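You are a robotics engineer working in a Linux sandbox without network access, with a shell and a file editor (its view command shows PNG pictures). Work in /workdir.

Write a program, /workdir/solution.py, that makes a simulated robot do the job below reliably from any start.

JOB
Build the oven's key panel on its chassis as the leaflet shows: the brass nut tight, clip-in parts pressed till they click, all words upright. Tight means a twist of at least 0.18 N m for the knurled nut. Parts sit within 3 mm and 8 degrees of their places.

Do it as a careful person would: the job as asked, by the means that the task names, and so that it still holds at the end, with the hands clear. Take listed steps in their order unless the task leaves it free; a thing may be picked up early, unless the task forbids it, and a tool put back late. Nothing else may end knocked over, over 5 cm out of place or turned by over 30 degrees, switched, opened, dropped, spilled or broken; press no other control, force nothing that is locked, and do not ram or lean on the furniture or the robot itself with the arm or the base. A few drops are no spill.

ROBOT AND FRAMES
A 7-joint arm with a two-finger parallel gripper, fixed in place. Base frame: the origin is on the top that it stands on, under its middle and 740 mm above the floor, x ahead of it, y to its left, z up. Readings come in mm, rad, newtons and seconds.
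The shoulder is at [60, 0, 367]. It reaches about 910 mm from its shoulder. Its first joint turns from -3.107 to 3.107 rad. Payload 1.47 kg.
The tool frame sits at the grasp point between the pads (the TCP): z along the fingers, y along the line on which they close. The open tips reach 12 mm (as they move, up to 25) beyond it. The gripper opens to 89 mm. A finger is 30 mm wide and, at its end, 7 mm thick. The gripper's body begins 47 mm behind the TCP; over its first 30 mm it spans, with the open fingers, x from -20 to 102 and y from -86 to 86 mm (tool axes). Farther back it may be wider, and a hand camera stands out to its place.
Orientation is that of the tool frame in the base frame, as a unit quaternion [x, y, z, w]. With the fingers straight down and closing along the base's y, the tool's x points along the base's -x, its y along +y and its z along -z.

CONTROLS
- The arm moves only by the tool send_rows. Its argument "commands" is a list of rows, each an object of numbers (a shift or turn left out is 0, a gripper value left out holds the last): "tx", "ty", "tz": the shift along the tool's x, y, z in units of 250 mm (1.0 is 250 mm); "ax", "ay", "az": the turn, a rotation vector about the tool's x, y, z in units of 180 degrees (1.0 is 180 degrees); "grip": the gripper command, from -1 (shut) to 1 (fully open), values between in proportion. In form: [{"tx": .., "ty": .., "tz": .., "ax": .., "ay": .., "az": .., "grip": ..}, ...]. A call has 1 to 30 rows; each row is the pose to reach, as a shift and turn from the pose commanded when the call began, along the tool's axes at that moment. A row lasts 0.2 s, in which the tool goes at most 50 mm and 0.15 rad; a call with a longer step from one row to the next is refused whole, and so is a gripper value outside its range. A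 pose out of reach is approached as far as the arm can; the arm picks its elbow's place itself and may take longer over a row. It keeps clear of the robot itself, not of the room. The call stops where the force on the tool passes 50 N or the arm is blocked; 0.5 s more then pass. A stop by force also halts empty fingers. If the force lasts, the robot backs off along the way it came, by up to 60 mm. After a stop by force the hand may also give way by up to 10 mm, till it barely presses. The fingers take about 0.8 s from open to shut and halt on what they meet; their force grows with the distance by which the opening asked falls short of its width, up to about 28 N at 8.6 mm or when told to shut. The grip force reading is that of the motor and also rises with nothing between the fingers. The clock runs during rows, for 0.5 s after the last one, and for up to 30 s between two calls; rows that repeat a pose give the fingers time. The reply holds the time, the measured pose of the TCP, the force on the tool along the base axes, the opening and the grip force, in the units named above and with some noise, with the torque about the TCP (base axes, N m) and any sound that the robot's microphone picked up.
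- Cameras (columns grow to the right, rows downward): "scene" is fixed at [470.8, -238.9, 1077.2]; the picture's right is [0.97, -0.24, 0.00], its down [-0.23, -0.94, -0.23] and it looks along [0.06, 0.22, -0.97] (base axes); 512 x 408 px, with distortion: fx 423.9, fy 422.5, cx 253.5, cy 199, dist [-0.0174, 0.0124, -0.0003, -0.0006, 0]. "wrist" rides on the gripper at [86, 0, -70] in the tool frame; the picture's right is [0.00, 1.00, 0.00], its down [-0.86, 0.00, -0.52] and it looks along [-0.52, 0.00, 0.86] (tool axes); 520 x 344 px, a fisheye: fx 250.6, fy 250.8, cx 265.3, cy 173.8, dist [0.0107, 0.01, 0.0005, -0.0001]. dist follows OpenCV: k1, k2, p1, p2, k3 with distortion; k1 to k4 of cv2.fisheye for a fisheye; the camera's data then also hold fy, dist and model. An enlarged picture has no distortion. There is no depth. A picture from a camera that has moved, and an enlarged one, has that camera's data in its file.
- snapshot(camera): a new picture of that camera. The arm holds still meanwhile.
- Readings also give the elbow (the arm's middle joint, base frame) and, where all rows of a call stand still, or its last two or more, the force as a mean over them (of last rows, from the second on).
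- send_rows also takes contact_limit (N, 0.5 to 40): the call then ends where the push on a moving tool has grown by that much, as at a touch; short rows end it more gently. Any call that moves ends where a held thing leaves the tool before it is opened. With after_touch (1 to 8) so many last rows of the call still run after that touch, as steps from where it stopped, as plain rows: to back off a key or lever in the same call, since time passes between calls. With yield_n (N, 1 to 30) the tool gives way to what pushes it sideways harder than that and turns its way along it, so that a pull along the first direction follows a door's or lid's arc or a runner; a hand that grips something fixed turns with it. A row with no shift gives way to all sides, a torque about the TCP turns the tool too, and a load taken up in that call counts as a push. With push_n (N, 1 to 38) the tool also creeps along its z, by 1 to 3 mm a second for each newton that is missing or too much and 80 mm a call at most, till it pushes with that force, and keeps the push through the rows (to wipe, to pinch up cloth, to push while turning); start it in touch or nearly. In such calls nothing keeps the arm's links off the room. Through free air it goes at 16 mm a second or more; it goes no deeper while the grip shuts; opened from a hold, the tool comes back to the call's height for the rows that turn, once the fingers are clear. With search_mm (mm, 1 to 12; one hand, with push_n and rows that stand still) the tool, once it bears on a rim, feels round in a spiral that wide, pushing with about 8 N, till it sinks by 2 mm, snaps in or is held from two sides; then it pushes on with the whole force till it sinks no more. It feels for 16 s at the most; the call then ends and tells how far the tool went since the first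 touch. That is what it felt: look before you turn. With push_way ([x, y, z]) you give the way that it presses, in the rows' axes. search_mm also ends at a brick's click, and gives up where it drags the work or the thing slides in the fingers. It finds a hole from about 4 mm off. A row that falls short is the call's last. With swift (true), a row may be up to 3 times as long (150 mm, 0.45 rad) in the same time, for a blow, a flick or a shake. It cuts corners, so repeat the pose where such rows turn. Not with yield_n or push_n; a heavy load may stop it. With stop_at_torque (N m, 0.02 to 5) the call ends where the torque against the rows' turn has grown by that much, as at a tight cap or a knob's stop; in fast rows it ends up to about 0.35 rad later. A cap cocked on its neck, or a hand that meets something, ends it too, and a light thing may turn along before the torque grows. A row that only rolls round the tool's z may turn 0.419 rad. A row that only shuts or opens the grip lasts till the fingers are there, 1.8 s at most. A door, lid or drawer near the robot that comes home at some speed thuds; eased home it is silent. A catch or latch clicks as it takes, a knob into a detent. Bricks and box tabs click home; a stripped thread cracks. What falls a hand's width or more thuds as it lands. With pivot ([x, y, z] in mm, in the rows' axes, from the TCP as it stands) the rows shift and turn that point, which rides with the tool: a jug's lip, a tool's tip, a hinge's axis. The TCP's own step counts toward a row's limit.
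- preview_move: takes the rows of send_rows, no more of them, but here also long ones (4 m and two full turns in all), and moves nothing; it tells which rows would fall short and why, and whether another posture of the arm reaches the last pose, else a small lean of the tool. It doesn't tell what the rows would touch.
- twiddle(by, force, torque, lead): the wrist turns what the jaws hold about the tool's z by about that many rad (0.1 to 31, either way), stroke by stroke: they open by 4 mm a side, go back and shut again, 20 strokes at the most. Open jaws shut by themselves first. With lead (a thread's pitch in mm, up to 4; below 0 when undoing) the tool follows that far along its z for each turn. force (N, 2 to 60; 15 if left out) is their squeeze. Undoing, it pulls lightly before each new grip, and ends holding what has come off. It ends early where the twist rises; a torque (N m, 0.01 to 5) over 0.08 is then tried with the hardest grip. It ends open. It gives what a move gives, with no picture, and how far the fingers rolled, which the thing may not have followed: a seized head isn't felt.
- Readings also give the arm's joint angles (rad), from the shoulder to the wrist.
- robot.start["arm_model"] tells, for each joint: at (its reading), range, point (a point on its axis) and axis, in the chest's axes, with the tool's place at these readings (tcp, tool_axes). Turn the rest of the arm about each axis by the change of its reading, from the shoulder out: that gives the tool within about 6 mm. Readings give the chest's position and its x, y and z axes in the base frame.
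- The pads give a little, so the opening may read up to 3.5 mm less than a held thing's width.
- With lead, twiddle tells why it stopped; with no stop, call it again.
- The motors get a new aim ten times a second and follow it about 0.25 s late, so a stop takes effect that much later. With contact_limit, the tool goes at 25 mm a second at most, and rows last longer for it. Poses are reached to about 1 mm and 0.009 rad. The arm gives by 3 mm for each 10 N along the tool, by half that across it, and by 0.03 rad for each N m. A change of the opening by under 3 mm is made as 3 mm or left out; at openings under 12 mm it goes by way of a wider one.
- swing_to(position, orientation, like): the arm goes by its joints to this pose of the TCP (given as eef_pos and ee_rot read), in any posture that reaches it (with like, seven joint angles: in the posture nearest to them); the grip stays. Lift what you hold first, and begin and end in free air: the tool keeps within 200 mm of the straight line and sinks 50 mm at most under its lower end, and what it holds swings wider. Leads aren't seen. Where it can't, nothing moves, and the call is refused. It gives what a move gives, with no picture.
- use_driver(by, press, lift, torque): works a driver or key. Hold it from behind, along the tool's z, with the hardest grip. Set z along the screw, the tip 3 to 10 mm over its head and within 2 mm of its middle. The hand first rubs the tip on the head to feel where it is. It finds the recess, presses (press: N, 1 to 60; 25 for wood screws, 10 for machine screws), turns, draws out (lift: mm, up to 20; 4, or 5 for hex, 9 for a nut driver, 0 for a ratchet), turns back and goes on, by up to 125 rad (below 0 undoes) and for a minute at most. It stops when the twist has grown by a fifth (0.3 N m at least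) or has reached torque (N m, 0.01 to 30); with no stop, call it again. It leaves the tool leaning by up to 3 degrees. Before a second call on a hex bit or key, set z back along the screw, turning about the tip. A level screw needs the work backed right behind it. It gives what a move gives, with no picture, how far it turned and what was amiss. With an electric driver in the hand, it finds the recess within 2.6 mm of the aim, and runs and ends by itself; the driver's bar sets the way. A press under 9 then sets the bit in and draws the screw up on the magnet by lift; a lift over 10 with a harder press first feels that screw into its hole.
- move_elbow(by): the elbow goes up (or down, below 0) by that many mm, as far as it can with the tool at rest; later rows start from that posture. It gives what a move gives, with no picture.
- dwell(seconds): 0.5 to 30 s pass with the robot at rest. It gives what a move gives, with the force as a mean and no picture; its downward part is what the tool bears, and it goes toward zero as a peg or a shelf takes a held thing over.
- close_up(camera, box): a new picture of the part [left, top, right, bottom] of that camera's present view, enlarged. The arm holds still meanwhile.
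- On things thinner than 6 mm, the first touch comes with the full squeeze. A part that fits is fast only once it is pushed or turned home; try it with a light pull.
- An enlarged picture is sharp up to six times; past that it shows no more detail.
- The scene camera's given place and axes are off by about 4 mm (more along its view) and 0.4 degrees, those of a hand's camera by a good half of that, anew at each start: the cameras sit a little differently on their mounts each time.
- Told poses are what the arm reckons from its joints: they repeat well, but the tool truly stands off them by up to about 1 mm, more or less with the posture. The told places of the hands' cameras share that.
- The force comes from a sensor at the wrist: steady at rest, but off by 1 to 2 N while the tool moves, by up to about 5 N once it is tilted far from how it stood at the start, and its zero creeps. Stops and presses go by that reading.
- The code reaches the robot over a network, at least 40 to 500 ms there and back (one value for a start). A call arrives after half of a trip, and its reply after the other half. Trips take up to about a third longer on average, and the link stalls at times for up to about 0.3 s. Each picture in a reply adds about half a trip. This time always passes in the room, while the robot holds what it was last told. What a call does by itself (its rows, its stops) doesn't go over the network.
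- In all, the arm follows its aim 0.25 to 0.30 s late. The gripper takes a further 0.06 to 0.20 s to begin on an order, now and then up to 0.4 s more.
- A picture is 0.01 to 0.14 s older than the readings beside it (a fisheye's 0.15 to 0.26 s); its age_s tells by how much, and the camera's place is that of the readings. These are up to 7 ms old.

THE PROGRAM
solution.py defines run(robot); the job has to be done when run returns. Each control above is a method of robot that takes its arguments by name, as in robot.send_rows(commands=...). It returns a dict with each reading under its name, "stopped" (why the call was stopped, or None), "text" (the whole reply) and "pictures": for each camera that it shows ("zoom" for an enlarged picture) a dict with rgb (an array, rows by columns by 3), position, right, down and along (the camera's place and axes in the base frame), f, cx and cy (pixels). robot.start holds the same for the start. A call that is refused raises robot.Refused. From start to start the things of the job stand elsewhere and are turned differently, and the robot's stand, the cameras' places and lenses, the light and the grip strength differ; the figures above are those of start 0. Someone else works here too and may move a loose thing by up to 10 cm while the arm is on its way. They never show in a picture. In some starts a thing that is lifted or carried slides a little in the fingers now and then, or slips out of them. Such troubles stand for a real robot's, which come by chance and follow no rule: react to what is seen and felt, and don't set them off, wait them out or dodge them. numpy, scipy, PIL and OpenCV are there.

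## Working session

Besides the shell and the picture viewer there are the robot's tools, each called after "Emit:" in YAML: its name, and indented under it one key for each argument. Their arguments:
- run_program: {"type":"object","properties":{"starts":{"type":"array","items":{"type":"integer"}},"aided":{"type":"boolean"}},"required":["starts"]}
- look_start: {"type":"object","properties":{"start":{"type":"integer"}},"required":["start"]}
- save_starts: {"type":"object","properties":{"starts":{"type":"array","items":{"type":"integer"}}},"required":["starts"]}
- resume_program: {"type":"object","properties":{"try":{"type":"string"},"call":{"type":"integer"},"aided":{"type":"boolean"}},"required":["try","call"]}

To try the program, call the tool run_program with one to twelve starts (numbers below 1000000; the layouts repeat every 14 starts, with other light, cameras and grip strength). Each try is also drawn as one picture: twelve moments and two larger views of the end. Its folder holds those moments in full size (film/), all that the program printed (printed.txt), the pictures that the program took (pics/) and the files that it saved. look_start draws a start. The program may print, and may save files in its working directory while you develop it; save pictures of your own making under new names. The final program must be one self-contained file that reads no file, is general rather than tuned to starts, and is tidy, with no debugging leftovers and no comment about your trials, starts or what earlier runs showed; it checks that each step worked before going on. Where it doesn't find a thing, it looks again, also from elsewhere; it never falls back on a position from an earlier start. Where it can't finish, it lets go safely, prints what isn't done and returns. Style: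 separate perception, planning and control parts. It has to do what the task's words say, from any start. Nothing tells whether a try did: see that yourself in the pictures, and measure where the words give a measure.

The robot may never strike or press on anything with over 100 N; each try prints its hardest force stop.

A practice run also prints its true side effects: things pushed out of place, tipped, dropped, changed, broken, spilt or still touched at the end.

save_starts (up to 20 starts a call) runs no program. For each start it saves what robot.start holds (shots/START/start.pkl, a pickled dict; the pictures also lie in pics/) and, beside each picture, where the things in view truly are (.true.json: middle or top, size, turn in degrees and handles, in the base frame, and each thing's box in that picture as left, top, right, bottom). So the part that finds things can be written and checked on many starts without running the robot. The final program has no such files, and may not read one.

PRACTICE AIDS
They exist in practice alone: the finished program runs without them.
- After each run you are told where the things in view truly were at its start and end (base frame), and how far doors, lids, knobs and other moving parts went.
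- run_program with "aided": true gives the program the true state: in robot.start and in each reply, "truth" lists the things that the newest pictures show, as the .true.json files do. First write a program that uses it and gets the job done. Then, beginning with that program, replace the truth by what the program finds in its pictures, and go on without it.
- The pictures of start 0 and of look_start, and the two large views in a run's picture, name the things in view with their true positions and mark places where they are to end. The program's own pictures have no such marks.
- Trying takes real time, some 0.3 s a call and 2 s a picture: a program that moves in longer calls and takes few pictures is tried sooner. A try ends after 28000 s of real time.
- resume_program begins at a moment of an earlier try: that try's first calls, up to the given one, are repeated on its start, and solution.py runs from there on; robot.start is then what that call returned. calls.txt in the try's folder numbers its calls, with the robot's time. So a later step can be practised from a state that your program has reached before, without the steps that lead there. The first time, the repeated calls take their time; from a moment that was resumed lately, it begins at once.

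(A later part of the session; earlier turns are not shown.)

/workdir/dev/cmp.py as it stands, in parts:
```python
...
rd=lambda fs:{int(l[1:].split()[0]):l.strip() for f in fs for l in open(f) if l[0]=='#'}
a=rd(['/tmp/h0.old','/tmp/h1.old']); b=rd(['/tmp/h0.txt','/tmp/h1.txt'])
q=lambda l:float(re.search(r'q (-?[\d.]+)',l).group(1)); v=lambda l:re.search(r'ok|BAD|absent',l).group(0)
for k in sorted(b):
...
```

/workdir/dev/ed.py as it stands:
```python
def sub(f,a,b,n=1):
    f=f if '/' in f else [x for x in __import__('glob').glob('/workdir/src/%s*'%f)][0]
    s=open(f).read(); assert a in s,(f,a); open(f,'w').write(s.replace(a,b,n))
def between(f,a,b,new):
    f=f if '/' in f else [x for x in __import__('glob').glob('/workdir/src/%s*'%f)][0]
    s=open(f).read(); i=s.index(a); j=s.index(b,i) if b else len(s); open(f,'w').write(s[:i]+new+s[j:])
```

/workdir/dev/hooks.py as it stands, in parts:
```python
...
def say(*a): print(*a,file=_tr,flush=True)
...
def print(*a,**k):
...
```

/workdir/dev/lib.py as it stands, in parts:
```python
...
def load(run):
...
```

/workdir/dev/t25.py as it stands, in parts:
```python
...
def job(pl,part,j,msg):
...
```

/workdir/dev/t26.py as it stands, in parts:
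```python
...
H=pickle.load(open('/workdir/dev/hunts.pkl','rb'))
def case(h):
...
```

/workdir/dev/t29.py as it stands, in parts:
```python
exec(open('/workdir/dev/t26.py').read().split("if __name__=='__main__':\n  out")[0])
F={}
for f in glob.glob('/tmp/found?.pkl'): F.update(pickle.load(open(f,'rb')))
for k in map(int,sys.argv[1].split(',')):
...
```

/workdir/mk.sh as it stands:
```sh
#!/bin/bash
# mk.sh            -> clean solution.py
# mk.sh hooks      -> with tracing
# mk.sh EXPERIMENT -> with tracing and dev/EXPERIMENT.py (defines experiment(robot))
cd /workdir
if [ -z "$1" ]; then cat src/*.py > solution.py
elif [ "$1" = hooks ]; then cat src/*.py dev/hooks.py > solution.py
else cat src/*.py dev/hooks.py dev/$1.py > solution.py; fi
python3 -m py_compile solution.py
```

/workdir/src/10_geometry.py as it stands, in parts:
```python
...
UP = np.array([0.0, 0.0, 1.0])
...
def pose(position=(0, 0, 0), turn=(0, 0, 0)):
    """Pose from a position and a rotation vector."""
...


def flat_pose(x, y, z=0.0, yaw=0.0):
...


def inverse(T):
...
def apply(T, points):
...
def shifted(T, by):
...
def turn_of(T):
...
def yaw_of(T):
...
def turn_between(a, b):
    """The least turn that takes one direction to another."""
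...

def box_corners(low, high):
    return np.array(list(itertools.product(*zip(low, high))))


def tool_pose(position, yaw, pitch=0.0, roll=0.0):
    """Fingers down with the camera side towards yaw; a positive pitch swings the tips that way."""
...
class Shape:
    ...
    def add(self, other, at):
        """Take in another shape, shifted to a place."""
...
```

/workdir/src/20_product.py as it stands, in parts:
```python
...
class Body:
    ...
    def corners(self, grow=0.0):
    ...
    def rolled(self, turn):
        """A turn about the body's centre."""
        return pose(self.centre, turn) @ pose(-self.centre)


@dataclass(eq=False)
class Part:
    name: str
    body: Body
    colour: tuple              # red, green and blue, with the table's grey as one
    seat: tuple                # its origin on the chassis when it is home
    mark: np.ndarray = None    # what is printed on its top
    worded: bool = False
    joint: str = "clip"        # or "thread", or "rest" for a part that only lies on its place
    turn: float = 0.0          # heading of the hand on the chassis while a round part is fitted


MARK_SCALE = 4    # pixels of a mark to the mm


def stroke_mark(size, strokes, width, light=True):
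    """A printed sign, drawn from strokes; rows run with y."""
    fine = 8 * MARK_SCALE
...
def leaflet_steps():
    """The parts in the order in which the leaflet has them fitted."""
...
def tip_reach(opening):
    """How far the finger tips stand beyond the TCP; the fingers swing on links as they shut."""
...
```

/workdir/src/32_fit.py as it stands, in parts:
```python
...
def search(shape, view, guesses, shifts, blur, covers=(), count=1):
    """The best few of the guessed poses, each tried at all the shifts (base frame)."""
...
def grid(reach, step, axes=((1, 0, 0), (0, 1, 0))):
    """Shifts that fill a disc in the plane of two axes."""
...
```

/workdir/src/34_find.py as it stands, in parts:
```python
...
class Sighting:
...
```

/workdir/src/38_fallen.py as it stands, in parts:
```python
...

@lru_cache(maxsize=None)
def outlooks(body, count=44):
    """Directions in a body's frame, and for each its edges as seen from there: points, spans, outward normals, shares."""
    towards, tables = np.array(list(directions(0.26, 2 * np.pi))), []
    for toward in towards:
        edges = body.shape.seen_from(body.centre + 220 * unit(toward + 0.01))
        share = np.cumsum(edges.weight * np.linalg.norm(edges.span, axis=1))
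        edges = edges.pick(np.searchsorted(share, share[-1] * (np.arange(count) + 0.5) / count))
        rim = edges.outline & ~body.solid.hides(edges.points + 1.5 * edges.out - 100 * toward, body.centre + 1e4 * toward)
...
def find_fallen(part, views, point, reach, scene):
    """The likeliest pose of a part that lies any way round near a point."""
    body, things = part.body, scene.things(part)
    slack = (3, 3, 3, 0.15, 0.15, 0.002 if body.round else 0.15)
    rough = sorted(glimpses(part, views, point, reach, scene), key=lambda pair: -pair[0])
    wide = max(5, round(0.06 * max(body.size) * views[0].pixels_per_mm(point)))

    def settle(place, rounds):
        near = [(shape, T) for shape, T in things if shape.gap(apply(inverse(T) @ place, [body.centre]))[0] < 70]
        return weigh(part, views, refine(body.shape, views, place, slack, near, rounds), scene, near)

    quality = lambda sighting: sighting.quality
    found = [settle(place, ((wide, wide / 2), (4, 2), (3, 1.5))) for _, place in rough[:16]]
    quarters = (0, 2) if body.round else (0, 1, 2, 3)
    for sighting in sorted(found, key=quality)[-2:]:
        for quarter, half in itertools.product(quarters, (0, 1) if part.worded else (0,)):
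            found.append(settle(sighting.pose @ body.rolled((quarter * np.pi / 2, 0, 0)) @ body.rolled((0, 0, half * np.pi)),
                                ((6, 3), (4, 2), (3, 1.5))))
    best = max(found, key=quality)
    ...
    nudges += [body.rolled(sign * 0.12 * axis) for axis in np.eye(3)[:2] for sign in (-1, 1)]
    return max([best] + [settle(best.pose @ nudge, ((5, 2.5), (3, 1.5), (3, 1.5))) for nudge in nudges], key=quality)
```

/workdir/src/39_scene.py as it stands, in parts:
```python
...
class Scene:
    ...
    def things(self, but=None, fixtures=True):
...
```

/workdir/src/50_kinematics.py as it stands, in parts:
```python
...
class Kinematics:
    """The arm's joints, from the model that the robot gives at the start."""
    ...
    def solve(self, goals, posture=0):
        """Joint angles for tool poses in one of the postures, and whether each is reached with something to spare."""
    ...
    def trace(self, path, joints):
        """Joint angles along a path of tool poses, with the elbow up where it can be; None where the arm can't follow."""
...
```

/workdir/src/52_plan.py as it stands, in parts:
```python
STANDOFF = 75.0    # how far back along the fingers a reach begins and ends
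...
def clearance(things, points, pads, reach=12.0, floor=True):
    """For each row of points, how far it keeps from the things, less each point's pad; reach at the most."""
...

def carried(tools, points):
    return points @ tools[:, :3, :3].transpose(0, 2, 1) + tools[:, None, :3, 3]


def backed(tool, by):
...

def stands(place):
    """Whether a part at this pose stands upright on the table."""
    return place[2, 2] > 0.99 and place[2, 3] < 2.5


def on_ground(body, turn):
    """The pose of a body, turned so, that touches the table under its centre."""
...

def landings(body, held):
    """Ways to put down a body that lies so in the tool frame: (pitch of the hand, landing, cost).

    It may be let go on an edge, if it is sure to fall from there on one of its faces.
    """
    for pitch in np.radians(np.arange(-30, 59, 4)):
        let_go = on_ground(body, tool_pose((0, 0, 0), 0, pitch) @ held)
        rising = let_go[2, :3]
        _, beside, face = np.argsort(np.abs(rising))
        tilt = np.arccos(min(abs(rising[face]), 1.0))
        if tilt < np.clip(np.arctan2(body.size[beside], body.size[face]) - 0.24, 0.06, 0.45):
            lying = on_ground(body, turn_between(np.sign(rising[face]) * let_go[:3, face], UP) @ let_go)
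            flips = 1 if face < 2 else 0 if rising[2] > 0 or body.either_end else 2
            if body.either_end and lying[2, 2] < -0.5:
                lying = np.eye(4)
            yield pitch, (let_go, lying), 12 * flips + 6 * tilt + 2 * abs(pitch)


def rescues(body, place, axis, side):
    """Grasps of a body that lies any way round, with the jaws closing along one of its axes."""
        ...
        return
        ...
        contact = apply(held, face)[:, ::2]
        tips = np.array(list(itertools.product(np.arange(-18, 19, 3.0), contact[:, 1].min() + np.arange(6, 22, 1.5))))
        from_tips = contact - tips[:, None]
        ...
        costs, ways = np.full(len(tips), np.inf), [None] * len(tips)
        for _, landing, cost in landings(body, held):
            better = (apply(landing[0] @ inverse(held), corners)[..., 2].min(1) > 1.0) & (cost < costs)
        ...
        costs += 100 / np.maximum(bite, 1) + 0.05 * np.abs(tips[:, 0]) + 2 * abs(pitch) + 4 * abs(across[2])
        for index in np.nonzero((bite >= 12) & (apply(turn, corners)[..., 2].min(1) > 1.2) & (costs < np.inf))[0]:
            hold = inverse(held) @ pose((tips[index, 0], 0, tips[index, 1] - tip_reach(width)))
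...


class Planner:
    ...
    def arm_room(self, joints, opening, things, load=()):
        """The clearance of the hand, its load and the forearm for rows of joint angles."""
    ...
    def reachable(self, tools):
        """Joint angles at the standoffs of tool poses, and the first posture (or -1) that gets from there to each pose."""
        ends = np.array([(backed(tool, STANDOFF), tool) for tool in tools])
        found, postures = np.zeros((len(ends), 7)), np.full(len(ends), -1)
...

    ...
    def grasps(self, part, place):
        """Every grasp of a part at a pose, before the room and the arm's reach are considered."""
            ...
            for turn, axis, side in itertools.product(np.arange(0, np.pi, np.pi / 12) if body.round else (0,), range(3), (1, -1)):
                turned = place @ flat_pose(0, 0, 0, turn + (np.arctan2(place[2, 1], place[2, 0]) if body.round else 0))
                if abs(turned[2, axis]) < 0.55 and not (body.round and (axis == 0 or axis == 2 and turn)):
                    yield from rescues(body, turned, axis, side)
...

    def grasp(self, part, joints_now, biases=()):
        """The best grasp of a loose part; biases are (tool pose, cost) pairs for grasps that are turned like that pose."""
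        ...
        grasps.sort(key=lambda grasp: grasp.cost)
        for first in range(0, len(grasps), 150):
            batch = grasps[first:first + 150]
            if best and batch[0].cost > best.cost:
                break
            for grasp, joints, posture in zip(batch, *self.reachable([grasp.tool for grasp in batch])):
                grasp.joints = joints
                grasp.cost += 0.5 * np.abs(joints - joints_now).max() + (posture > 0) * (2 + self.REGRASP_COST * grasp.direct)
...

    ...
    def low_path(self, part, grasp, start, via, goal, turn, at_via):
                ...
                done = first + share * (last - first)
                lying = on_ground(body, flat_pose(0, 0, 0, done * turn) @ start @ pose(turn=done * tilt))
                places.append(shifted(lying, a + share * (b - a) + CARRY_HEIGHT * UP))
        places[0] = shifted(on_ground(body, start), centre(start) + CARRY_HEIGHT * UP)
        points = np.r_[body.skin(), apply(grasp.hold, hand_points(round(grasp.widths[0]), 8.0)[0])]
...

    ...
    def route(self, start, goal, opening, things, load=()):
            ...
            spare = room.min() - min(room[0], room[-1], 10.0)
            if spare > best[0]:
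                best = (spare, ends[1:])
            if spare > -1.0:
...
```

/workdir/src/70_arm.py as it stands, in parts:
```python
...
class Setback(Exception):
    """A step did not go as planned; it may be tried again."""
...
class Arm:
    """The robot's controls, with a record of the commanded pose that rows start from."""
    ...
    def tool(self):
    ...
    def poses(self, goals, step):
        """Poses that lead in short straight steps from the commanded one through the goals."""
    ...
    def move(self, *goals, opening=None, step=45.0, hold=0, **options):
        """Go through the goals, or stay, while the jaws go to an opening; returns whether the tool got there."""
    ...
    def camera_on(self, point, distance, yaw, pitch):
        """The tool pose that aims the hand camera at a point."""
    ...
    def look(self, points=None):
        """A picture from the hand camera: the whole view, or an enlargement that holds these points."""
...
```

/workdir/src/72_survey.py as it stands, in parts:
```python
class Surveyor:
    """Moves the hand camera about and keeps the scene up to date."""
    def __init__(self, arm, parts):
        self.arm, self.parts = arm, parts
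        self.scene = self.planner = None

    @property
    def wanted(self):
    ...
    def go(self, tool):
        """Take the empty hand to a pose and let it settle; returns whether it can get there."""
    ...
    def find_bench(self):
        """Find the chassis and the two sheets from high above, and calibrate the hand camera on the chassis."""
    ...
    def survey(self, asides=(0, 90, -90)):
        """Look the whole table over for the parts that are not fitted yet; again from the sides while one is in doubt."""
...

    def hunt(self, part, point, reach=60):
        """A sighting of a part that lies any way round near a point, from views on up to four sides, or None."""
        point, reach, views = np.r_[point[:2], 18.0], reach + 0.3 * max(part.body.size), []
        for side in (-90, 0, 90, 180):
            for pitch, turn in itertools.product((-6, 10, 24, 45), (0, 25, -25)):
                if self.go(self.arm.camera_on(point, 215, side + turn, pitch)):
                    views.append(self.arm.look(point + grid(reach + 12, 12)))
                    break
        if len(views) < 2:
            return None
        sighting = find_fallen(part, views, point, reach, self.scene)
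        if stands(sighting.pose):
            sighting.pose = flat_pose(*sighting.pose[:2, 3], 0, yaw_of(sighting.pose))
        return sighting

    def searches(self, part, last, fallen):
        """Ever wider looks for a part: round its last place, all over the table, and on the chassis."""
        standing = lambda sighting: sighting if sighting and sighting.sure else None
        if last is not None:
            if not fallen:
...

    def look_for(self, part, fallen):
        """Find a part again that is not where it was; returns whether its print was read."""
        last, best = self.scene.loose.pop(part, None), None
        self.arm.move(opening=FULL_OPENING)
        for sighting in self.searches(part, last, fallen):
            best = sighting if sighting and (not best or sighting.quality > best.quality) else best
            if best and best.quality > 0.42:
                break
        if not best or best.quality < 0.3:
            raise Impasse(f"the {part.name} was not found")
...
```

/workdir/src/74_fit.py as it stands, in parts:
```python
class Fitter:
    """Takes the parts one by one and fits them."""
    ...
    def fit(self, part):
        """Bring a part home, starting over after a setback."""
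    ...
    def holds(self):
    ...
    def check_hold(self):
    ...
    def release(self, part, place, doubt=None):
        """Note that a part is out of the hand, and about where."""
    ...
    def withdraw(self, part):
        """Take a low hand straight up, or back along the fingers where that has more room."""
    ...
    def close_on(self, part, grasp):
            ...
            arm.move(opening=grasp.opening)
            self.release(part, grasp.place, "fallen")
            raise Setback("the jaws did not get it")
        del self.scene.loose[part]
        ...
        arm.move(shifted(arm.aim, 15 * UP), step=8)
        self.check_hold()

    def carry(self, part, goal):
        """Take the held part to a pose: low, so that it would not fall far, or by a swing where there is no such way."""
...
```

```bash
cd /workdir; cat dev/t25.py; cat dev/e11.py; cat dev/mkhunts.py; sed -n 1,40p dev/t18.py
```

```text
exec(open('/workdir/dev/lib.py').read())
import time
def world(run,k=0):
    parts=leaflet_steps(); P={p.name:p for p in parts}
    d=pickle.load(open('%s/state%d.pkl'%(run,k),'rb')); kin=Kinematics(d['start'])
    sc=Scene(d['chassis'],d['table'],-224.0,list(zip([ROBOT_STAND]+[s[0] for s in SHEETS],d['fix'])),{P[k]:T for k,T in d['loose'].items()},[P[k] for k in d['fitted']])
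    return parts,sc,kin,Planner(kin,sc)
def do_carry(pl,part,g,goal,msg):
    t=time.time(); start=shifted(g.place,15*UP); j=pl.kinematics.follow((start@g.hold)[None],g.joints[None])[0][0]
    path=pl.carry(part,g,j,start,goal)
    if path is None:
        msg.append('second'); start=backed(start@g.hold,75)@inverse(g.hold); j=pl.kinematics.follow((start@g.hold)[None],g.joints[None])[0][0]
        path=pl.carry(part,g,j,start,goal)
    if path is None: msg.append('NO PATH %.1fs'%(time.time()-t)); return pl.reachable([goal@g.hold])[0][0]
    A=pl.kinematics.trace(path,j)
    msg.append('%d rows %.0fmm top %.0f q2 %.1f q4 %.1f %.1fs'%(len(path),np.linalg.norm(np.diff(path[:,:2,3],axis=0),axis=1).sum(),(path@inverse(g.hold))[:,2,3].max(),A[-1,2],A[-1,4],time.time()-t))
    return A[-1]
def job(pl,part,j,msg):
    sc=pl.scene
    for _ in range(5):
        t=time.time(); g=pl.grasp(part,j)
        if g is None: msg.append('NO GRASP'); return j
        msg.append('| %s c%.1f p%.0f %.1fs'%('D' if g.direct else 'I',g.cost,np.degrees(np.arcsin(g.tool[2,0])),time.time()-t)); sc.loose.pop(part)
        if g.direct: return do_carry(pl,part,g,shifted(sc.seat(part),(part.body.entry+9)*UP),msg)
        t=time.time(); spot=next(pl.rest_spots(part,g,g.place[:3,3]*(1,1,0)),None)
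        if spot is None: msg.append('NO SPOT'); return j
        msg.append('spot %.1fs p%.0f'%(time.time()-t,np.degrees(np.arcsin((g.landing[0]@g.hold)[2,0]))))
        j=do_carry(pl,part,g,shifted(spot@g.landing[0],30*UP),msg); sc.loose[part]=spot@g.landing[1]
    msg.append('LOOP'); return j
if __name__=='__main__':
  for run in sorted(glob.glob('/workdir/runs/'+sys.argv[1])):
    parts,sc,kin,pl=world(run); j=kin.solve(tool_pose((500,0,250),0))[0][0]; print(run[-7:])
    for part in parts:
        if part not in sc.loose: continue
        msg=[]; at=sc.loose[part][:2,3].round(); j=job(pl,part,j,msg); sc.loose.pop(part,None); sc.fitted.append(part)
        s=' '.join(msg)
        if len(sys.argv)>2 or 'NO' in s or 'LOOP' in s or 'second' in s: print('  ',part.name,at,s,flush=True)

TN={'scale ring':'scale ring','left spring':'coil spring','right spring':'coil spring','display board':'display board','display cover':'display cover','switch board':'switch board','key frame':'key frame','blue cap':'thaw key cap','orange cap':'power key cap','yellow cap':'timer key cap','white cap':'minus key cap','purple cap':'plate key cap','black cap':'plus key cap','beeper':'round beeper','knurled nut':'knurled nut','timer knob':'timer knob','STOP key':'stop key cap','START key':'start key cap','OPEN key':'open button'}
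def experiment(robot):
    global find_fallen
    arm=Arm(robot); parts=leaflet_steps(); sv=Surveyor(arm,parts); sv.find_bench(); sv.survey((0,)); sc=sv.scene; f=Fitter(arm,sv)
    rng=np.random.default_rng(int(abs(sc.chassis[0,3]*1000))%9973)
    def stub(part,views,point,reach,scene):
        c=[t for e in LOG[-len(views):] for t in e['truth'] or [] if t['name']==TN[part.name]]
        t=min(c,key=lambda t:np.linalg.norm(np.array(t['centre'])-point)) if c else None
        LOG[-1].update(hunt=dict(part=part.name,n=len(views),point=point,reach=reach,truth=t)); say('  truth',part.name,point,t)
        return Sighting(part,flat_pose(*(np.array(t['centre'])-part.body.centre),np.radians(t['yaw'])) if t else flat_pose(*point),1,True)
    find_fallen=stub
    for part in [parts[i] for i in rng.permutation(len(parts))]:
        try:
            f.doubt,f.read,f.failed=None,True,[]
            if part not in sc.loose or not (f.take(part) or f.take(part)): continue
            g=f.grasp; over=rng.random()<0.5
            for _ in range(200):
                p=apply(sc.chassis,(rng.uniform(-70,70) if over else rng.choice([-1,1])*rng.uniform(80,200),rng.uniform(-110,100),0))*(1,1,0)
                if 350<p[0]<720 and min([np.linalg.norm(T[:2,3]-p[:2])-max(q.body.size)/2 for q,T in sc.loose.items()])>(25 if rng.random()<.97 else 0): break
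            tilt=rng.choice([0,30,45,55,55]); tool=tool_pose((0,0,0),rng.uniform(-1.2,1.2),np.radians(tilt))
            lying=on_ground(part.body,tool@inverse(g.hold)); goal=shifted(lying,p+UP*(58 if over else 30))@g.hold
            j,post=sv.planner.reachable([goal])
            if post[0]<0: goal=shifted(on_ground(part.body,tool_pose((0,0,0),0,0)@inverse(g.hold)),p+UP*58)@g.hold; j,post=sv.planner.reachable([goal])
            f.withdraw(part); sv.travel(j[0],part,g.hold); arm.move(goal,contact_limit=5); arm.move(opening=min(g.widths[0]+25,89),hold=3); f.grasp=None
            arm.move(shifted(arm.aim,60*UP)); arm.move(opening=89)
            s=sv.hunt(part,p+25*heading(rng.uniform(0,7)))
            if s: sc.loose[part]=s.pose
        except Setback as e:
            print(part.name,e); f.withdraw(part)
            if f.holds(): f.give_up(part)
            f.grasp=None
exec(open('/workdir/dev/t18.py').read().split("if __name__")[0])
H=[]
for run in sorted(glob.glob('/workdir/runs/0[12][0-9]_*')):
    if run.split('/')[-1][:3]<'019': continue
    L=pickle.load(open(run+'/log.pkl','rb'))
    for i,e in enumerate(L):
        if 'hunt' in e:
            h=e['hunt']; es=L[i+1-h['n']:i+1]
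            c=[t for x in es for t in x['truth'] or [] if t['name']==TN[h['part']]]
            t=min(c,key=lambda t:np.linalg.norm(np.array(t['centre'])-h['point'])) if c else None
            H.append(dict(h,run=run[-11:],i=i,truth=t,es=es))
pickle.dump(H,open('/workdir/dev/hunts.pkl','wb')); print(len(H))
exec(open('/workdir/dev/lib.py').read())
TN={'scale ring':'scale ring','left spring':'coil spring','right spring':'coil spring','display board':'display board','display cover':'display cover','switch board':'switch board','key frame':'key frame','blue cap':'thaw key cap','orange cap':'power key cap','yellow cap':'timer key cap','white cap':'minus key cap','purple cap':'plate key cap','black cap':'plus key cap','beeper':'round beeper','knurled nut':'knurled nut','timer knob':'timer knob','STOP key':'stop key cap','START key':'start key cap','OPEN key':'open button'}
def tr(e,name):
    c=[t for t in e['truth'] or [] if t['name']==TN[name]]
    return min(c,key=lambda t:np.linalg.norm(np.array(t['centre'])-e['tool'][:3,3])) if c else None
if __name__=='__main__':
  for run in sorted(glob.glob('/workdir/runs/%s_*'%sys.argv[1])):
    L=load(run.split('/')[-1]); T=open(run+'/trace.txt').read().split('\n'); last=None
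    for i,e in enumerate(L):
        tag,_,name=e['tag'].partition(' ')
        if tag.endswith('close_on'): last=e
        if tag.endswith('line_up') and last:
            a,b=tr(last,name),tr(e,name)
            if not(a and b): continue
            pa,pb=apply(inverse(last['tool']),a['centre']),apply(inverse(e['tool']),b['centre'])
            k=[j for j,l in enumerate(T) if l.strip().startswith('%d close_up'%e['n'])][0]; flag='SLID' in T[k+1]
            if flag or np.abs(pb-pa).max()>1.6 or b['tilt']>2: print(run[-7:],i,name,'FLAG' if flag else '    ',pb-pa,a['tilt'],b['tilt'])
```

```bash
cd /workdir; export OMP_NUM_THREADS=1; cat > /tmp/p2.py <<'E'
exec(open('/workdir/dev/ed.py').read())
sub('52','''            if spare > best[0]:
                best''','''            if spare > best[0] and room.min() > min(room[0], room[-1], 0.0) - 1:
                best''')
sub('72','''        self.scene = self.planner = None
''','''        self.scene = self.planner = None
        self.last_seen = {}    # poses of the parts that had to be looked for
''')
between('72','    def hunt(','    def searches(','''    def hunt(self, part, point, reach=60):
        """A sighting of a part that lies any way round near a point, from views on up to four sides, or None."""
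        point, radius, views = np.r_[point[:2], 18.0], reach + 0.3 * max(part.body.size), []
        for side in (-90, 0, 90, 180):
            for pitch, turn in itertools.product((-6, 10, 24, 45), (0, 25, -25)):
                if self.go(self.arm.camera_on(point, 215, side + turn, pitch)):
                    views.append(self.arm.look(point + grid(radius + 12, 12)))
                    break
        if len(views) < 2:
            return None
        sighting = find_fallen(part, views, point, radius, self.scene)
        centre = apply(sighting.pose, part.body.centre)
        if reach > 25 and sighting.quality > 0.25 and np.linalg.norm((centre - point)[:2]) > (55 if sighting.quality > 0.7 else 25):
            return self.hunt(part, centre, 25) or sighting
        if stands(sighting.pose):
            sighting.pose = flat_pose(*sighting.pose[:2, 3], 0, yaw_of(sighting.pose))
        return sighting

''')
sub('72','''        last, best = self.scene.loose.pop(part, None), None
''','''        last = self.last_seen[part] = self.scene.loose.pop(part, self.last_seen.get(part))
        best = None
''')
sub('72','best.quality > 0.42:','best.quality > 0.5:')
sub('72','best.quality < 0.3:','best.quality < 0.33:')
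sub('74','''            self.release(part, grasp.place, "fallen")
            raise Setback("the jaws did not get it")''','''            self.release(part, grasp.place, "fallen" if len(self.failed) > 1 or not stands(grasp.place) else None)
            raise Setback("the jaws did not get it")''')
sub('74','''hold=2)
            self.check_hold()
            if arrived:''','''hold=2)
            if path is not None and not self.holds():
                stop = np.argmin(np.linalg.norm(path[:, :3, 3] - arm.tool[:3, 3], axis=1))
                self.release(part, path[max(stop - 2, 0)] @ inverse(hold), "fallen")
            self.check_hold()
            if arrived:''')
E
python3 /tmp/p2.py
cat > dev/t30.py <<'E'
exec(open('/workdir/dev/t26.py').read().split("if __name__=='__main__':\n  out")[0])
exec(open('/workdir/dev/t25.py').read().split("if __name__")[0].split('\n',1)[1])
F={}
for f in glob.glob('/tmp/found?.pkl'): F.update(pickle.load(open(f,'rb')))
Q={int(l[1:].split()[0]):float(re.search(r'q (-?[\d.]+)',l).group(1)) for f in ('/tmp/h0.txt','/tmp/h1.txt') for l in open(f) if l[0]=='#'}
kin=Kinematics(pickle.load(open('/workdir/runs/019_start43/state0.pkl','rb'))['start'])
for k in sorted(F):
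    if k%2!=int(sys.argv[1]) or Q[k]<0.5 or stands(F[k]) or (len(sys.argv)>2 and str(k) not in sys.argv[2].split(',')): continue
    part,views,sc=case(H[k]); sc.loose={p:T for p,T in sc.loose.items() if np.abs(T[2,3])<1 and np.linalg.norm((T-F[k])[:2,3])>25+(max(p.body.size)+max(part.body.size))/2 and np.abs(apply(inverse(sc.chassis),T[:3,3])[0])>100}
    sc.loose[part]=F[k]; pl=Planner(kin,sc); msg=[]; j=kin.solve(tool_pose((500,0,250),0))[0][0]
    job(pl,part,j,msg); print('#%d'%k,part.name,'z %.0f tilt %.0f'%(apply(F[k],part.body.centre)[2],np.degrees(np.arccos(F[k][2,2]))),re.sub(r' \d+ rows \d+mm top \d+ q2 \S+ q4 \S+','',' '.join(msg)),flush=True)
E
(timeout 570 python3 dev/t30.py 0 > /tmp/g0.txt 2>&1 &); timeout 570 python3 dev/t30.py 1 > /tmp/g1.txt 2>&1; sleep 10; cat /tmp/g0.txt /tmp/g1.txt | cut -c1-220
```

```text
#12 right spring z 6 tilt 91 | I c14.1 p0 0.8s spot 0.8s p-2 0.0s | I c13.9 p0 0.8s spot 0.8s p-2 0.0s | I c13.9 p0 0.8s spot 0.8s p2 0.0s | I c13.9 p0 0.8s spot 0.8s p2 0.0s | I c13.9 p0 0.8s spot 0.8s p2 0.0s LOOP
#14 white cap z 36 tilt 92 | I c14.6 p-20 2.0s spot 0.3s p2 0.0s | I c7.0 p-10 0.3s spot 0.1s p58 0.1s | D c1.2 p0 0.0s 0.0s
#20 key frame z 27 tilt 25 | I c1.6 p15 0.2s spot 0.1s p-10 0.1s | D c0.1 p0 0.1s 0.1s
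#26 STOP key z 8 tilt 180 | I c16.4 p-25 0.4s spot 0.4s p58 0.1s | I c5.3 p-25 0.4s spot 0.1s p58 0.0s | D c2.0 p0 0.1s 0.1s
#28 right spring z 19 tilt 5 | I c7.5 p-0 26.0s spot 0.1s p-2 0.0s | D c0.1 p0 0.1s 0.0s
#30 switch board z 33 tilt 172 | I c20.1 p-25 0.7s spot 0.2s p58 0.1s | I c7.2 p-25 0.2s spot 0.3s p58 0.1s | D c0.6 p-0 0.1s 0.1s
#32 display cover z 10 tilt 180 | I c17.0 p-25 0.5s spot 0.6s p58 second NO PATH 1.1s | I c5.7 p-25 0.6s spot 0.1s p58 second NO PATH 1.1s | D c1.1 p-0 0.1s 0.1s
#34 white cap z 35 tilt 20 | I c3.6 p-0 3.1s spot 0.0s p18 0.0s | D c0.9 p0 0.1s 0.0s
#36 key frame z 24 tilt 20 | I c1.6 p5 0.3s spot 0.7s p-14 0.1s | D c0.3 p0 0.0s 0.1s
#40 OPEN key z 36 tilt 11 | I c1.3 p-0 0.5s spot 0.1s p-10 0.0s | D c1.0 p-0 0.1s 0.1s
#46 START key z 9 tilt 91 | I c6.5 p-20 0.3s spot 0.1s p58 0.1s | D c2.0 p-0 0.1s 0.1s
#52 key frame z 18 tilt 19 | I c3.0 p-0 0.4s spot 0.0s p2 0.1s | D c0.1 p0 0.0s 0.1s
#54 orange cap z 7 tilt 91 | I c8.7 p-10 0.4s spot 0.1s p58 0.1s | D c0.7 p0 0.0s 0.1s
#56 OPEN key z 38 tilt 0 | I c0.8 p-0 0.5s spot 0.1s p2 0.0s | D c0.1 p0 0.1s 0.0s
#60 switch board z 8 tilt 17 | I c4.6 p-0 0.9s spot 0.1s p-10 0.0s | D c0.7 p0 0.1s 0.1s
#62 orange cap z 7 tilt 90 | I c7.3 p-15 0.3s spot 0.1s p58 0.1s | D c1.4 p0 0.1s 0.0s
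#68 key frame z 37 tilt 6 | I c0.9 p-0 0.2s spot 0.1s p6 0.1s | D c0.1 p0 0.1s 0.1s
#70 beeper z 7 tilt 179 | I c21.6 p-10 1.6s spot 0.8s p58 0.0s | I c14.2 p-0 0.8s spot 0.8s p-2 0.0s | I c13.3 p0 0.8s spot 0.8s p-2 0.0s | I c13.3 p0 0.8s spot 0.8s p-2 0.0s | I c13.3 p0 0.8s spot 0.8s p2 0.0s LOOP
#72 display cover z 10 tilt 180 | I c18.6 p50 0.7s spot 0.7s p-30 0.1s | I c5.0 p-25 0.6s spot 0.3s p58 0.2s | D c0.9 p0 0.1s 0.1s
#76 key frame z 23 tilt 6 | I c1.0 p-0 0.2s spot 0.0s p-6 0.0s | D c0.1 p0 0.0s 0.1s
#82 right spring z 36 tilt 85 | I c17.1 p-5 7.2s spot 0.1s p58 second NO PATH 3.3s | D c0.4 p-0 0.1s 0.1s
#88 beeper z 7 tilt 91 | I c10.4 p55 0.8s spot 0.1s p-14 0.0s | D c0.3 p0 0.1s 0.0s
#96 key frame z 27 tilt 22 | I c2.0 p5 0.4s spot 0.0s p-18 0.0s | D c0.2 p0 0.1s 0.1s
#98 blue cap z 8 tilt 91 | I c6.5 p-10 0.3s spot 1.2s p58 1.0s | D c1.2 p0 0.1s 0.0s
#102 OPEN key z 18 tilt 16 | I c1.7 p-5 0.4s spot 0.1s p10 0.0s | D c1.7 p-0 0.1s 0.1s
#104 white cap z 7 tilt 90 | I c6.8 p-10 0.3s spot 0.1s p58 second NO PATH 2.0s | D c0.8 p0 0.1s 0.1s
#108 display cover z 17 tilt 19 | I c1.5 p5 0.4s spot 0.1s p-14 0.0s | D c0.7 p0 0.1s 0.1s
#7 switch board z 30 tilt 0 | I c3.3 p-5 1.0s spot 0.1s p-6 0.1s | D c0.1 p0 0.1s 0.1s
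#9 START key z 37 tilt 89 | I c9.5 p48 2.3s spot 0.1s p-18 second NO PATH 3.6s | D c0.7 p0 0.1s 0.0s
#15 black cap z 7 tilt 89 | I c6.6 p-10 0.4s spot 0.3s p58 0.0s | D c0.8 p0 0.1s 0.1s
#21 display cover z 25 tilt 19 | I c2.0 p0 0.8s spot 0.1s p-18 0.0s | D c0.2 p0 0.0s 0.1s
#27 scale ring z 47 tilt 66 | I c6.3 p-20 1.0s spot 0.1s p34 0.1s | D c0.5 p-0 0.1s 0.1s
#35 beeper z 7 tilt 91 | I c14.3 p0 0.9s spot 0.9s p-2 0.0s | I c13.3 p0 0.8s spot 0.9s p-2 0.0s | I c13.4 p0 0.8s spot 0.9s p2 0.0s | I c13.3 p0 0.8s spot 0.9s p-2 0.0s | I c13.3 p0 0.8s spot 0.8s p-2 0.0s LOOP
#43 black cap z 8 tilt 88 | I c6.4 p-10 0.3s spot 0.1s p58 second NO PATH 1.2s | D c1.1 p-0 0.1s 0.0s
#47 switch board z 9 tilt 21 | I c3.4 p-10 0.3s spot 0.0s p6 0.0s | D c0.8 p0 0.1s 0.1s
#51 right spring z 30 tilt 88 | I c18.5 p-10 13.7s spot 0.8s p-10 0.0s | I c13.9 p0 0.8s spot 0.8s p-2 0.0s | I c13.9 p0 0.8s spot 0.8s p-2 0.0s | I c13.9 p0 0.8s spot 0.8s p-2 0.0s | I c13.9 p0 0.8s spot 0.8s p-2 0.0s L
#55 display cover z 25 tilt 20 | I c2.0 p-15 0.5s spot 0.1s p6 0.1s | D c0.2 p0 0.1s 0.1s
#57 scale ring z 13 tilt 23 | I c4.2 p5 1.4s spot 0.1s p-6 0.0s | D c0.1 p0 0.1s 0.1s
#59 display board z 16 tilt 15 | I c3.4 p-10 0.5s spot 0.1s p6 0.0s | D c1.6 p-0 0.0s 0.1s
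#61 left spring z 30 tilt 89 NO GRASP
#63 knurled nut z 32 tilt 15 | I c14.9 p-10 71.8s spot 0.1s p2 0.0s | D c0.1 p-0 0.1s 0.1s
#65 black cap z 10 tilt 90 | I c5.8 p-20 0.4s spot 0.1s p58 0.0s | D c0.7 p-0 0.0s 0.0s
#67 white cap z 31 tilt 91 | I c8.1 p-10 1.5s spot 0.0s p58 0.0s | D c1.3 p0 0.0s 0.0s
#69 START key z 20 tilt 0 | I c1.7 p0 1.1s spot 0.0s p2 0.0s | D c1.6 p-0 0.1s 0.1s
#77 STOP key z 39 tilt 20 | I c2.1 p0 0.5s spot 0.0s p-18 0.0s | D c0.2 p0 0.1s 0.1s
#79 switch board z 7 tilt 179 | I c29.0 p-5 0.3s spot 0.3s p-2 0.0s | I c32.6 p-5 0.3s spot 0.3s p-6 0.0s | I c32.0 p-5 0.3s spot 0.3s p-6 0.0s | I c32.0 p-5 0.3s spot 0.3s p-6 0.0s | I c32.0 p-5 0.3s spot 0.3s p-6 0.0s 
#81 blue cap z 31 tilt 90 | I c8.1 p-10 1.5s spot 0.1s p58 second NO PATH 3.4s | D c0.6 p-0 0.1s 0.1s
#83 OPEN key z 15 tilt 31 | I c2.4 p-20 0.5s spot 0.1s p10 0.0s | D c1.0 p-0 0.0s 0.0s
#87 left spring z 5 tilt 89 | I c14.4 p-0 0.7s spot 0.7s p-2 0.0s | I c13.9 p0 0.7s spot 0.7s p2 0.0s | I c13.9 p0 0.7s spot 0.7s p2 0.0s | I c13.9 p0 0.7s spot 0.7s p2 0.0s | I c13.9 p0 0.7s spot 0.7s p-2 0.0s LOOP
#89 white cap z 35 tilt 90 | I c6.1 p-25 0.8s spot 0.1s p54 0.1s | D c0.5 p0 0.1s 0.1s
#99 purple cap z 9 tilt 179 | I c17.7 p-25 0.3s spot 0.4s p58 second NO PATH 2.2s | I c6.3 p-20 0.4s spot 0.1s p58 0.0s | D c1.1 p0 0.1s 0.1s
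#101 left spring z 30 tilt 90 | I c35.4 p50 32.6s spot 0.8s p50 0.0s | I c14.9 p0 0.7s spot 0.8s p-2 0.0s | I c13.9 p0 0.7s spot 0.8s p-2 0.0s | I c13.9 p0 0.7s spot 0.8s p-2 0.0s | I c13.9 p0 0.7s spot 0.8s p-2 0.0s LOO
#107 beeper z 8 tilt 89 | I c10.3 p50 0.7s spot 0.1s p-14 0.0s | D c0.1 p0 0.1s 0.1s
```

```bash
cd /workdir; export OMP_NUM_THREADS=1; cat > /tmp/p3.py <<'E'
exec(open('/workdir/dev/ed.py').read())
between('52','def stands(','def rescues(','''def landings(body, held):
    """Ways to put down a body that lies so in the tool frame: (its pose as it is let go, as it comes to lie, cost).

    It may be let go on an edge, if it is sure to fall from there on one of its faces.
    """
    for pitch in np.radians(np.arange(-30, 63, 4)):
        let_go = body.on_ground(tool_pose((0, 0, 0), 0, pitch) @ held)
        lying = body.on_face(let_go)
        rising = np.abs(let_go[2, :3])
        _, beside, face = np.argsort(rising)
        tilt, tipping = np.arccos(min(rising[face], 1.0)), np.arctan2(body.size[beside], body.size[face])
        if tilt < np.clip(tipping - 0.11, 0.06, 0.6):
            quarter_turns = 1 - round(lying[2, 2])
            yield let_go, lying, 25 * quarter_turns + 8 * (tilt / tipping) ** 2 + 4 * tilt + 2 * abs(pitch)


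''')
sub('52','''        for _, landing, cost in landings(body, held):''','''        for *landing, cost in landings(body, held):''')
sub('52','np.arange(-18, 19, 3.0), contact[:, 1].min() + np.arange(6, 22, 1.5))))','np.arange(-18, 19, 2.0), contact[:, 1].min() + 4.5 * 1.12 ** np.arange(15))))')
sub('52','(bite >= 12)','(bite >= 10)')
sub('52','on_ground(body, flat_pose(0, 0, 0, done * turn) @ start @ pose(turn=done * tilt))','body.on_ground(flat_pose(0, 0, 0, done * turn) @ start @ pose(turn=done * tilt))')
sub('52','shifted(on_ground(body, start),','shifted(body.on_ground(start),')
sub('52','''                turned = place @ flat_pose(0, 0, 0, turn + (np.arctan2(place[2, 1], place[2, 0]) if body.round else 0))
''','''                turned = body.tidied(place) @ flat_pose(0, 0, 0, turn)
''')
sub('52','''        for first in range(0, len(grasps), 150):
            batch = grasps[first:first + 150]
            if best and batch[0].cost > best.cost:
                break
''','''        for first in range(0, len(grasps), 150):
            if best and grasps[first].cost > best.cost:
                break
            tips = np.array([apply(grasp.tool, tip_points(round(grasp.opening))) for grasp in grasps[first:first + 150]])
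            batch = list(itertools.compress(grasps[first:first + 150], clearance(things, tips, 0.0, 2.0) > 0.8))
''')
sub('52','''def carried(''','''@lru_cache(maxsize=None)
def tip_points(opening):
    """Points round the ends of the fingers."""
    sides = (opening / 2, opening / 2 + 7, -opening / 2, -opening / 2 - 7)
    return np.array(list(itertools.product(np.linspace(-15, 15, 7), sides, [tip_reach(opening)])))


def carried(''')
sub('52','''        ends = np.array([(backed(tool, STANDOFF), tool) for tool in tools])''','''        ends = np.reshape([(backed(tool, STANDOFF), tool) for tool in tools], (-1, 2, 4, 4))''')
sub('20','''        return pose(self.centre, turn) @ pose(-self.centre)
''','''        return pose(self.centre, turn) @ pose(-self.centre)

    def tidied(self, place):
        """Of the poses that look alike, the one that is most upright and, if the body is round, has its y level."""
        if self.either_end and place[2, 2] < 0:
            place = place @ self.rolled((np.pi, 0, 0))
        return place @ flat_pose(0, 0, 0, np.arctan2(place[2, 1], place[2, 0])) if self.round else place

    def on_ground(self, turn):
        """The pose of the body, turned so, that touches the table with its centre over the origin."""
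        place = pose(turn=turn_of(turn)) @ pose(-self.centre)
        return shifted(place, -apply(place, self.corners())[:, 2].min() * UP)

    def on_face(self, place):
        """The pose in which the body lies on the table on the face that looks down the most."""
        place = self.tidied(place)
        face = np.argmax(np.abs(place[2, :3]))
        lying = self.on_ground(turn_between(np.sign(place[2, face]) * place[:3, face], UP) @ place)
        return shifted(lying, apply(place, self.centre) * (1, 1, 0))
''')
sub('10','''def box_corners(''','''def stands(place):
    """Whether a part at this pose stands upright on the table."""
    return place[2, 2] > 0.999 and place[2, 3] < 0.5


def box_corners(''')
sub('72','''        if stands(sighting.pose):
            sighting.pose = flat_pose(*sighting.pose[:2, 3], 0, yaw_of(sighting.pose))
''','')
sub('38','''    return max([best] + [settle(best.pose @ nudge, ((5, 2.5), (3, 1.5), (3, 1.5))) for nudge in nudges], key=quality)''','''    best = max([best] + [settle(best.pose @ nudge, ((5, 2.5), (3, 1.5), (3, 1.5))) for nudge in nudges], key=quality)
    place, lying = body.tidied(best.pose), body.on_face(best.pose)
    rests = np.abs(apply(place, body.corners()) - apply(lying, body.corners()))[:, 2].max() < 2.8
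    return Sighting(part, lying if rests else place, best.quality, best.legible)''')
sub('/workdir/dev/t30.py','''    if k%2!=int''','''    b=P[H[k]['part']].body; pl_,ly=b.tidied(F[k]),b.on_face(F[k]); F[k]=ly if np.abs(apply(pl_, b.corners()) - apply(ly, b.corners()))[:, 2].max() < 2.8 else pl_
    if k%2!=int''')
E
python3 /tmp/p3.py; sed -i 's/on_ground(part.body,/part.body.on_ground(/g' dev/e11.py
(timeout 570 python3 dev/t30.py 0 > /tmp/g0.txt 2>&1 &); timeout 570 python3 dev/t30.py 1 > /tmp/g1.txt 2>&1; sleep 10; cat /tmp/g0.txt /tmp/g1.txt | sed 's/ 0\.[0-9]s//g' | cut -c1-160
```

```text
#12 right spring z 6 tilt 90 | I c13.0 p0 1.2s spot p62 second NO PATH 1.9s | D c0.6 p0
#14 white cap z 36 tilt 92 | I c13.1 p0 1.1s spot p62 | D c1.5 p-0
#20 key frame z 27 tilt 25 | I c1.6 p15 spot p-10 | D c0.1 p0
#26 STOP key z 8 tilt 180 | I c29.0 p-25 spot p62 | I c5.1 p-25 spot p62 | D c2.0 p-0
#28 right spring z 19 tilt 5 | I c7.0 p-0 6.1s spot p-2 | D c0.1 p0
#30 switch board z 33 tilt 172 | I c32.0 p-25 spot 5.0s p62 | I c6.9 p-25 spot p58 | D c0.8 p-0
#32 display cover z 10 tilt 180 | I c29.7 p-25 spot 1.0s p62 | I c4.8 p-25 1.0s spot p62 second NO PATH 2.0s | D c0.8 p0
#34 white cap z 35 tilt 20 | I c3.5 p-0 1.9s spot p18 | D c0.9 p0
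#36 key frame z 24 tilt 20 | I c1.5 p5 spot p-14 | D c0.3 p0
#40 OPEN key z 36 tilt 11 | I c1.3 p-0 spot p-10 | D c1.0 p-0
#46 START key z 8 tilt 90 | I c6.1 p-20 spot p62 | D c1.6 p0
#52 key frame z 18 tilt 19 | I c2.9 p-0 spot p2 | D c0.1 p0
#54 orange cap z 7 tilt 90 | I c9.1 p-10 spot p62 | D c0.6 p-0
#56 OPEN key z 38 tilt 0 | I c0.8 p-0 spot p2 | D c0.1 p0
#60 switch board z 8 tilt 17 | I c4.7 p-0 spot p-14 | D c0.7 p-0
#62 orange cap z 7 tilt 90 | I c7.2 p-15 spot p62 | D c1.3 p0
#68 key frame z 37 tilt 6 | I c1.0 p-0 spot p6 | D c0.1 p0
#70 beeper z 7 tilt 180 | I c34.9 p-5 2.6s spot 1.3s p62 | I c9.3 p-5 1.3s spot p62 | D c0.6 p0
#72 display cover z 10 tilt 180 | I c30.0 p-25 spot 1.1s p62 | I c5.2 p-20 1.1s spot p62 | D c0.8 p-0
#76 key frame z 23 tilt 6 | I c1.0 p-0 spot p-6 | D c0.1 p0
#82 right spring z 36 tilt 85 | I c15.9 p-5 2.8s spot p62 | D c0.5 p-0
#88 beeper z 7 tilt 90 | I c9.5 p-5 1.3s spot p62 | D c0.5 p0
#96 key frame z 27 tilt 22 | I c1.9 p5 spot p-18 | D c0.2 p0
#98 blue cap z 7 tilt 90 | I c6.6 p-15 spot 1.3s p62 | D c1.2 p-0
#102 OPEN key z 18 tilt 16 | I c1.7 p-5 spot p10 | D c1.7 p-0
#104 white cap z 7 tilt 90 | I c6.9 p-15 spot p62 second NO PATH 2.8s | D c0.6 p0
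#108 display cover z 17 tilt 19 | I c1.5 p5 spot p-14 | D c0.7 p0
#7 switch board z 30 tilt 0 | I c2.9 p-0 spot p2 | D c0.0 p0
#9 START key z 37 tilt 89 | I c9.5 p-14 1.0s spot p62 | D c1.3 p-0
#15 black cap z 7 tilt 90 | I c7.0 p-15 spot 1.1s p62 | D c0.8 p-0
#21 display cover z 25 tilt 19 | I c2.1 p0 spot p-18 | D c0.2 p0
#27 scale ring z 47 tilt 66 | I c6.0 p-20 1.8s spot p34 | D c0.5 p-0
#35 beeper z 7 tilt 90 | I c15.2 p-10 1.7s spot p62 | D c0.9 p0
#43 black cap z 7 tilt 90 | I c6.6 p-15 spot p62 second NO PATH 1.2s | D c1.0 p-0
#47 switch board z 9 tilt 21 | I c3.0 p-20 spot p2 | D c0.8 p0
#51 right spring z 30 tilt 88 | I c23.1 p-0 2.5s spot p62 second NO PATH 3.1s | D c0.9 p0
#55 display cover z 25 tilt 20 | I c1.8 p0 spot p-18 | D c0.3 p0
#57 scale ring z 13 tilt 23 | I c4.0 p10 2.4s spot p-2 | D c0.1 p0
#59 display board z 16 tilt 15 | I c3.3 p-5 spot p6 | D c1.6 p0
#61 left spring z 30 tilt 89 | I c47.5 p40 4.9s spot 1.2s p38 second NO PATH 2.4s | I c13.1 p-0 1.3s spot p62 | D c0.5 p-0
#63 knurled nut z 32 tilt 15 | I c12.4 p0 13.8s spot p14 | D c0.6 p-0
#65 black cap z 10 tilt 90 | I c5.6 p-20 spot p62 | D c0.7 p-0
#67 white cap z 31 tilt 91 | I c8.6 p-10 spot p62 | D c1.3 p0
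#69 START key z 20 tilt 0 | I c1.7 p0 1.0s spot p2 | D c1.6 p-0
#77 STOP key z 39 tilt 20 | I c2.1 p0 spot p-18 | D c0.2 p0
#79 switch board z 6 tilt 180 | I c57.5 p-5 spot p-6 | I c57.4 p-5 spot p-6 | I c57.4 p-5 spot p-6 | I c57.4 p-5 spot p-6 | I c57.4 p-5 spot p-6 LOOP
#81 blue cap z 31 tilt 90 | I c8.6 p-10 spot p62 second 3.6s | D c1.2 p0
#83 OPEN key z 15 tilt 31 | I c2.4 p-25 spot p6 | D c0.9 p0
#87 left spring z 6 tilt 90 | I c13.0 p0 1.2s spot p62 second NO PATH 1.7s | D c1.1 p0
#89 white cap z 35 tilt 90 | I c5.8 p-20 spot p62 | D c0.5 p-0
#97 switch board z 7 tilt 5 | I c2.6 p-0 spot p2 | D c0.1 p0
#99 purple cap z 8 tilt 180 | I c30.5 p-20 spot 1.3s p62 | I c5.8 p-25 spot p62 | D c0.7 p0
#101 left spring z 30 tilt 90 | I c28.0 p50 2.3s spot p-14 | D c0.2 p0
#107 beeper z 7 tilt 90 | I c9.7 p-5 1.2s spot p62 | D c0.9 p-0
```

```bash
cd /workdir; cat > dev/e12.py <<'E'

_carry=Fitter.carry; RNG=[None]; DROPPED=set()
def _dropping(self,part,goal):
    arm,g,rng=self.arm,self.grasp,RNG[0]
    if g.direct and part not in DROPPED:
        DROPPED.add(part)
        path=self.planner.carry(part,g,arm.joints,arm.aim@inverse(g.hold),goal) if rng.random()<PDROP else None
        if path is not None and len(path)>7:
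            k=int(rng.integers(2,len(path)-1)); tip=max(part.body.size)<37 and rng.random()<0.4
            arm.move(path[0],*path[:k]); rest=list(path[k:k+3])
            if tip:
                c=apply(arm.aim@inverse(g.hold),part.body.centre); ax=arm.aim[:3,1]
                T=shifted(pose(c,ax*0.87)@pose(-c)@arm.aim,14*UP)
                j=arm.kinematics.trace(list(arm.poses([T],45)),arm.joints)
                if j is not None and self.planner.arm_room(j,g.widths[0]+14,self.scene.things(part))[2:].min()>5: arm.move(T); rest=[T,T]
                else: tip=False
            say('DROP',part.name,'row',k,'of',len(path),'tip',tip,'at',apply(inverse(self.scene.chassis),(arm.aim@inverse(g.hold))[:3,3]))
            arm.move(*rest,opening=min(g.widths[0]+14,89),hold=2)
            self.release(part,path[k]@inverse(g.hold),'fallen'); raise Setback('dropped on purpose')
    return _carry(self,part,goal)
Fitter.carry=_dropping
PDROP=0.45
def experiment(robot):
    arm=Arm(robot); sv=Surveyor(arm,leaflet_steps()); sv.find_bench(); sv.survey(); f=Fitter(arm,sv)
    RNG[0]=np.random.default_rng(int(abs(sv.scene.chassis[0,3]*1000))%9973)
    for part in sv.wanted:
        try: f.fit(part)
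        except Impasse as e:
            print('IMPASSE',e); f.grasp=None; f.withdraw(part); sv.parts=[p for p in sv.parts if p is not part]
    arm.move(shifted(arm.aim,100*UP))
E
./mk.sh e12
```

```text
(no output)
```

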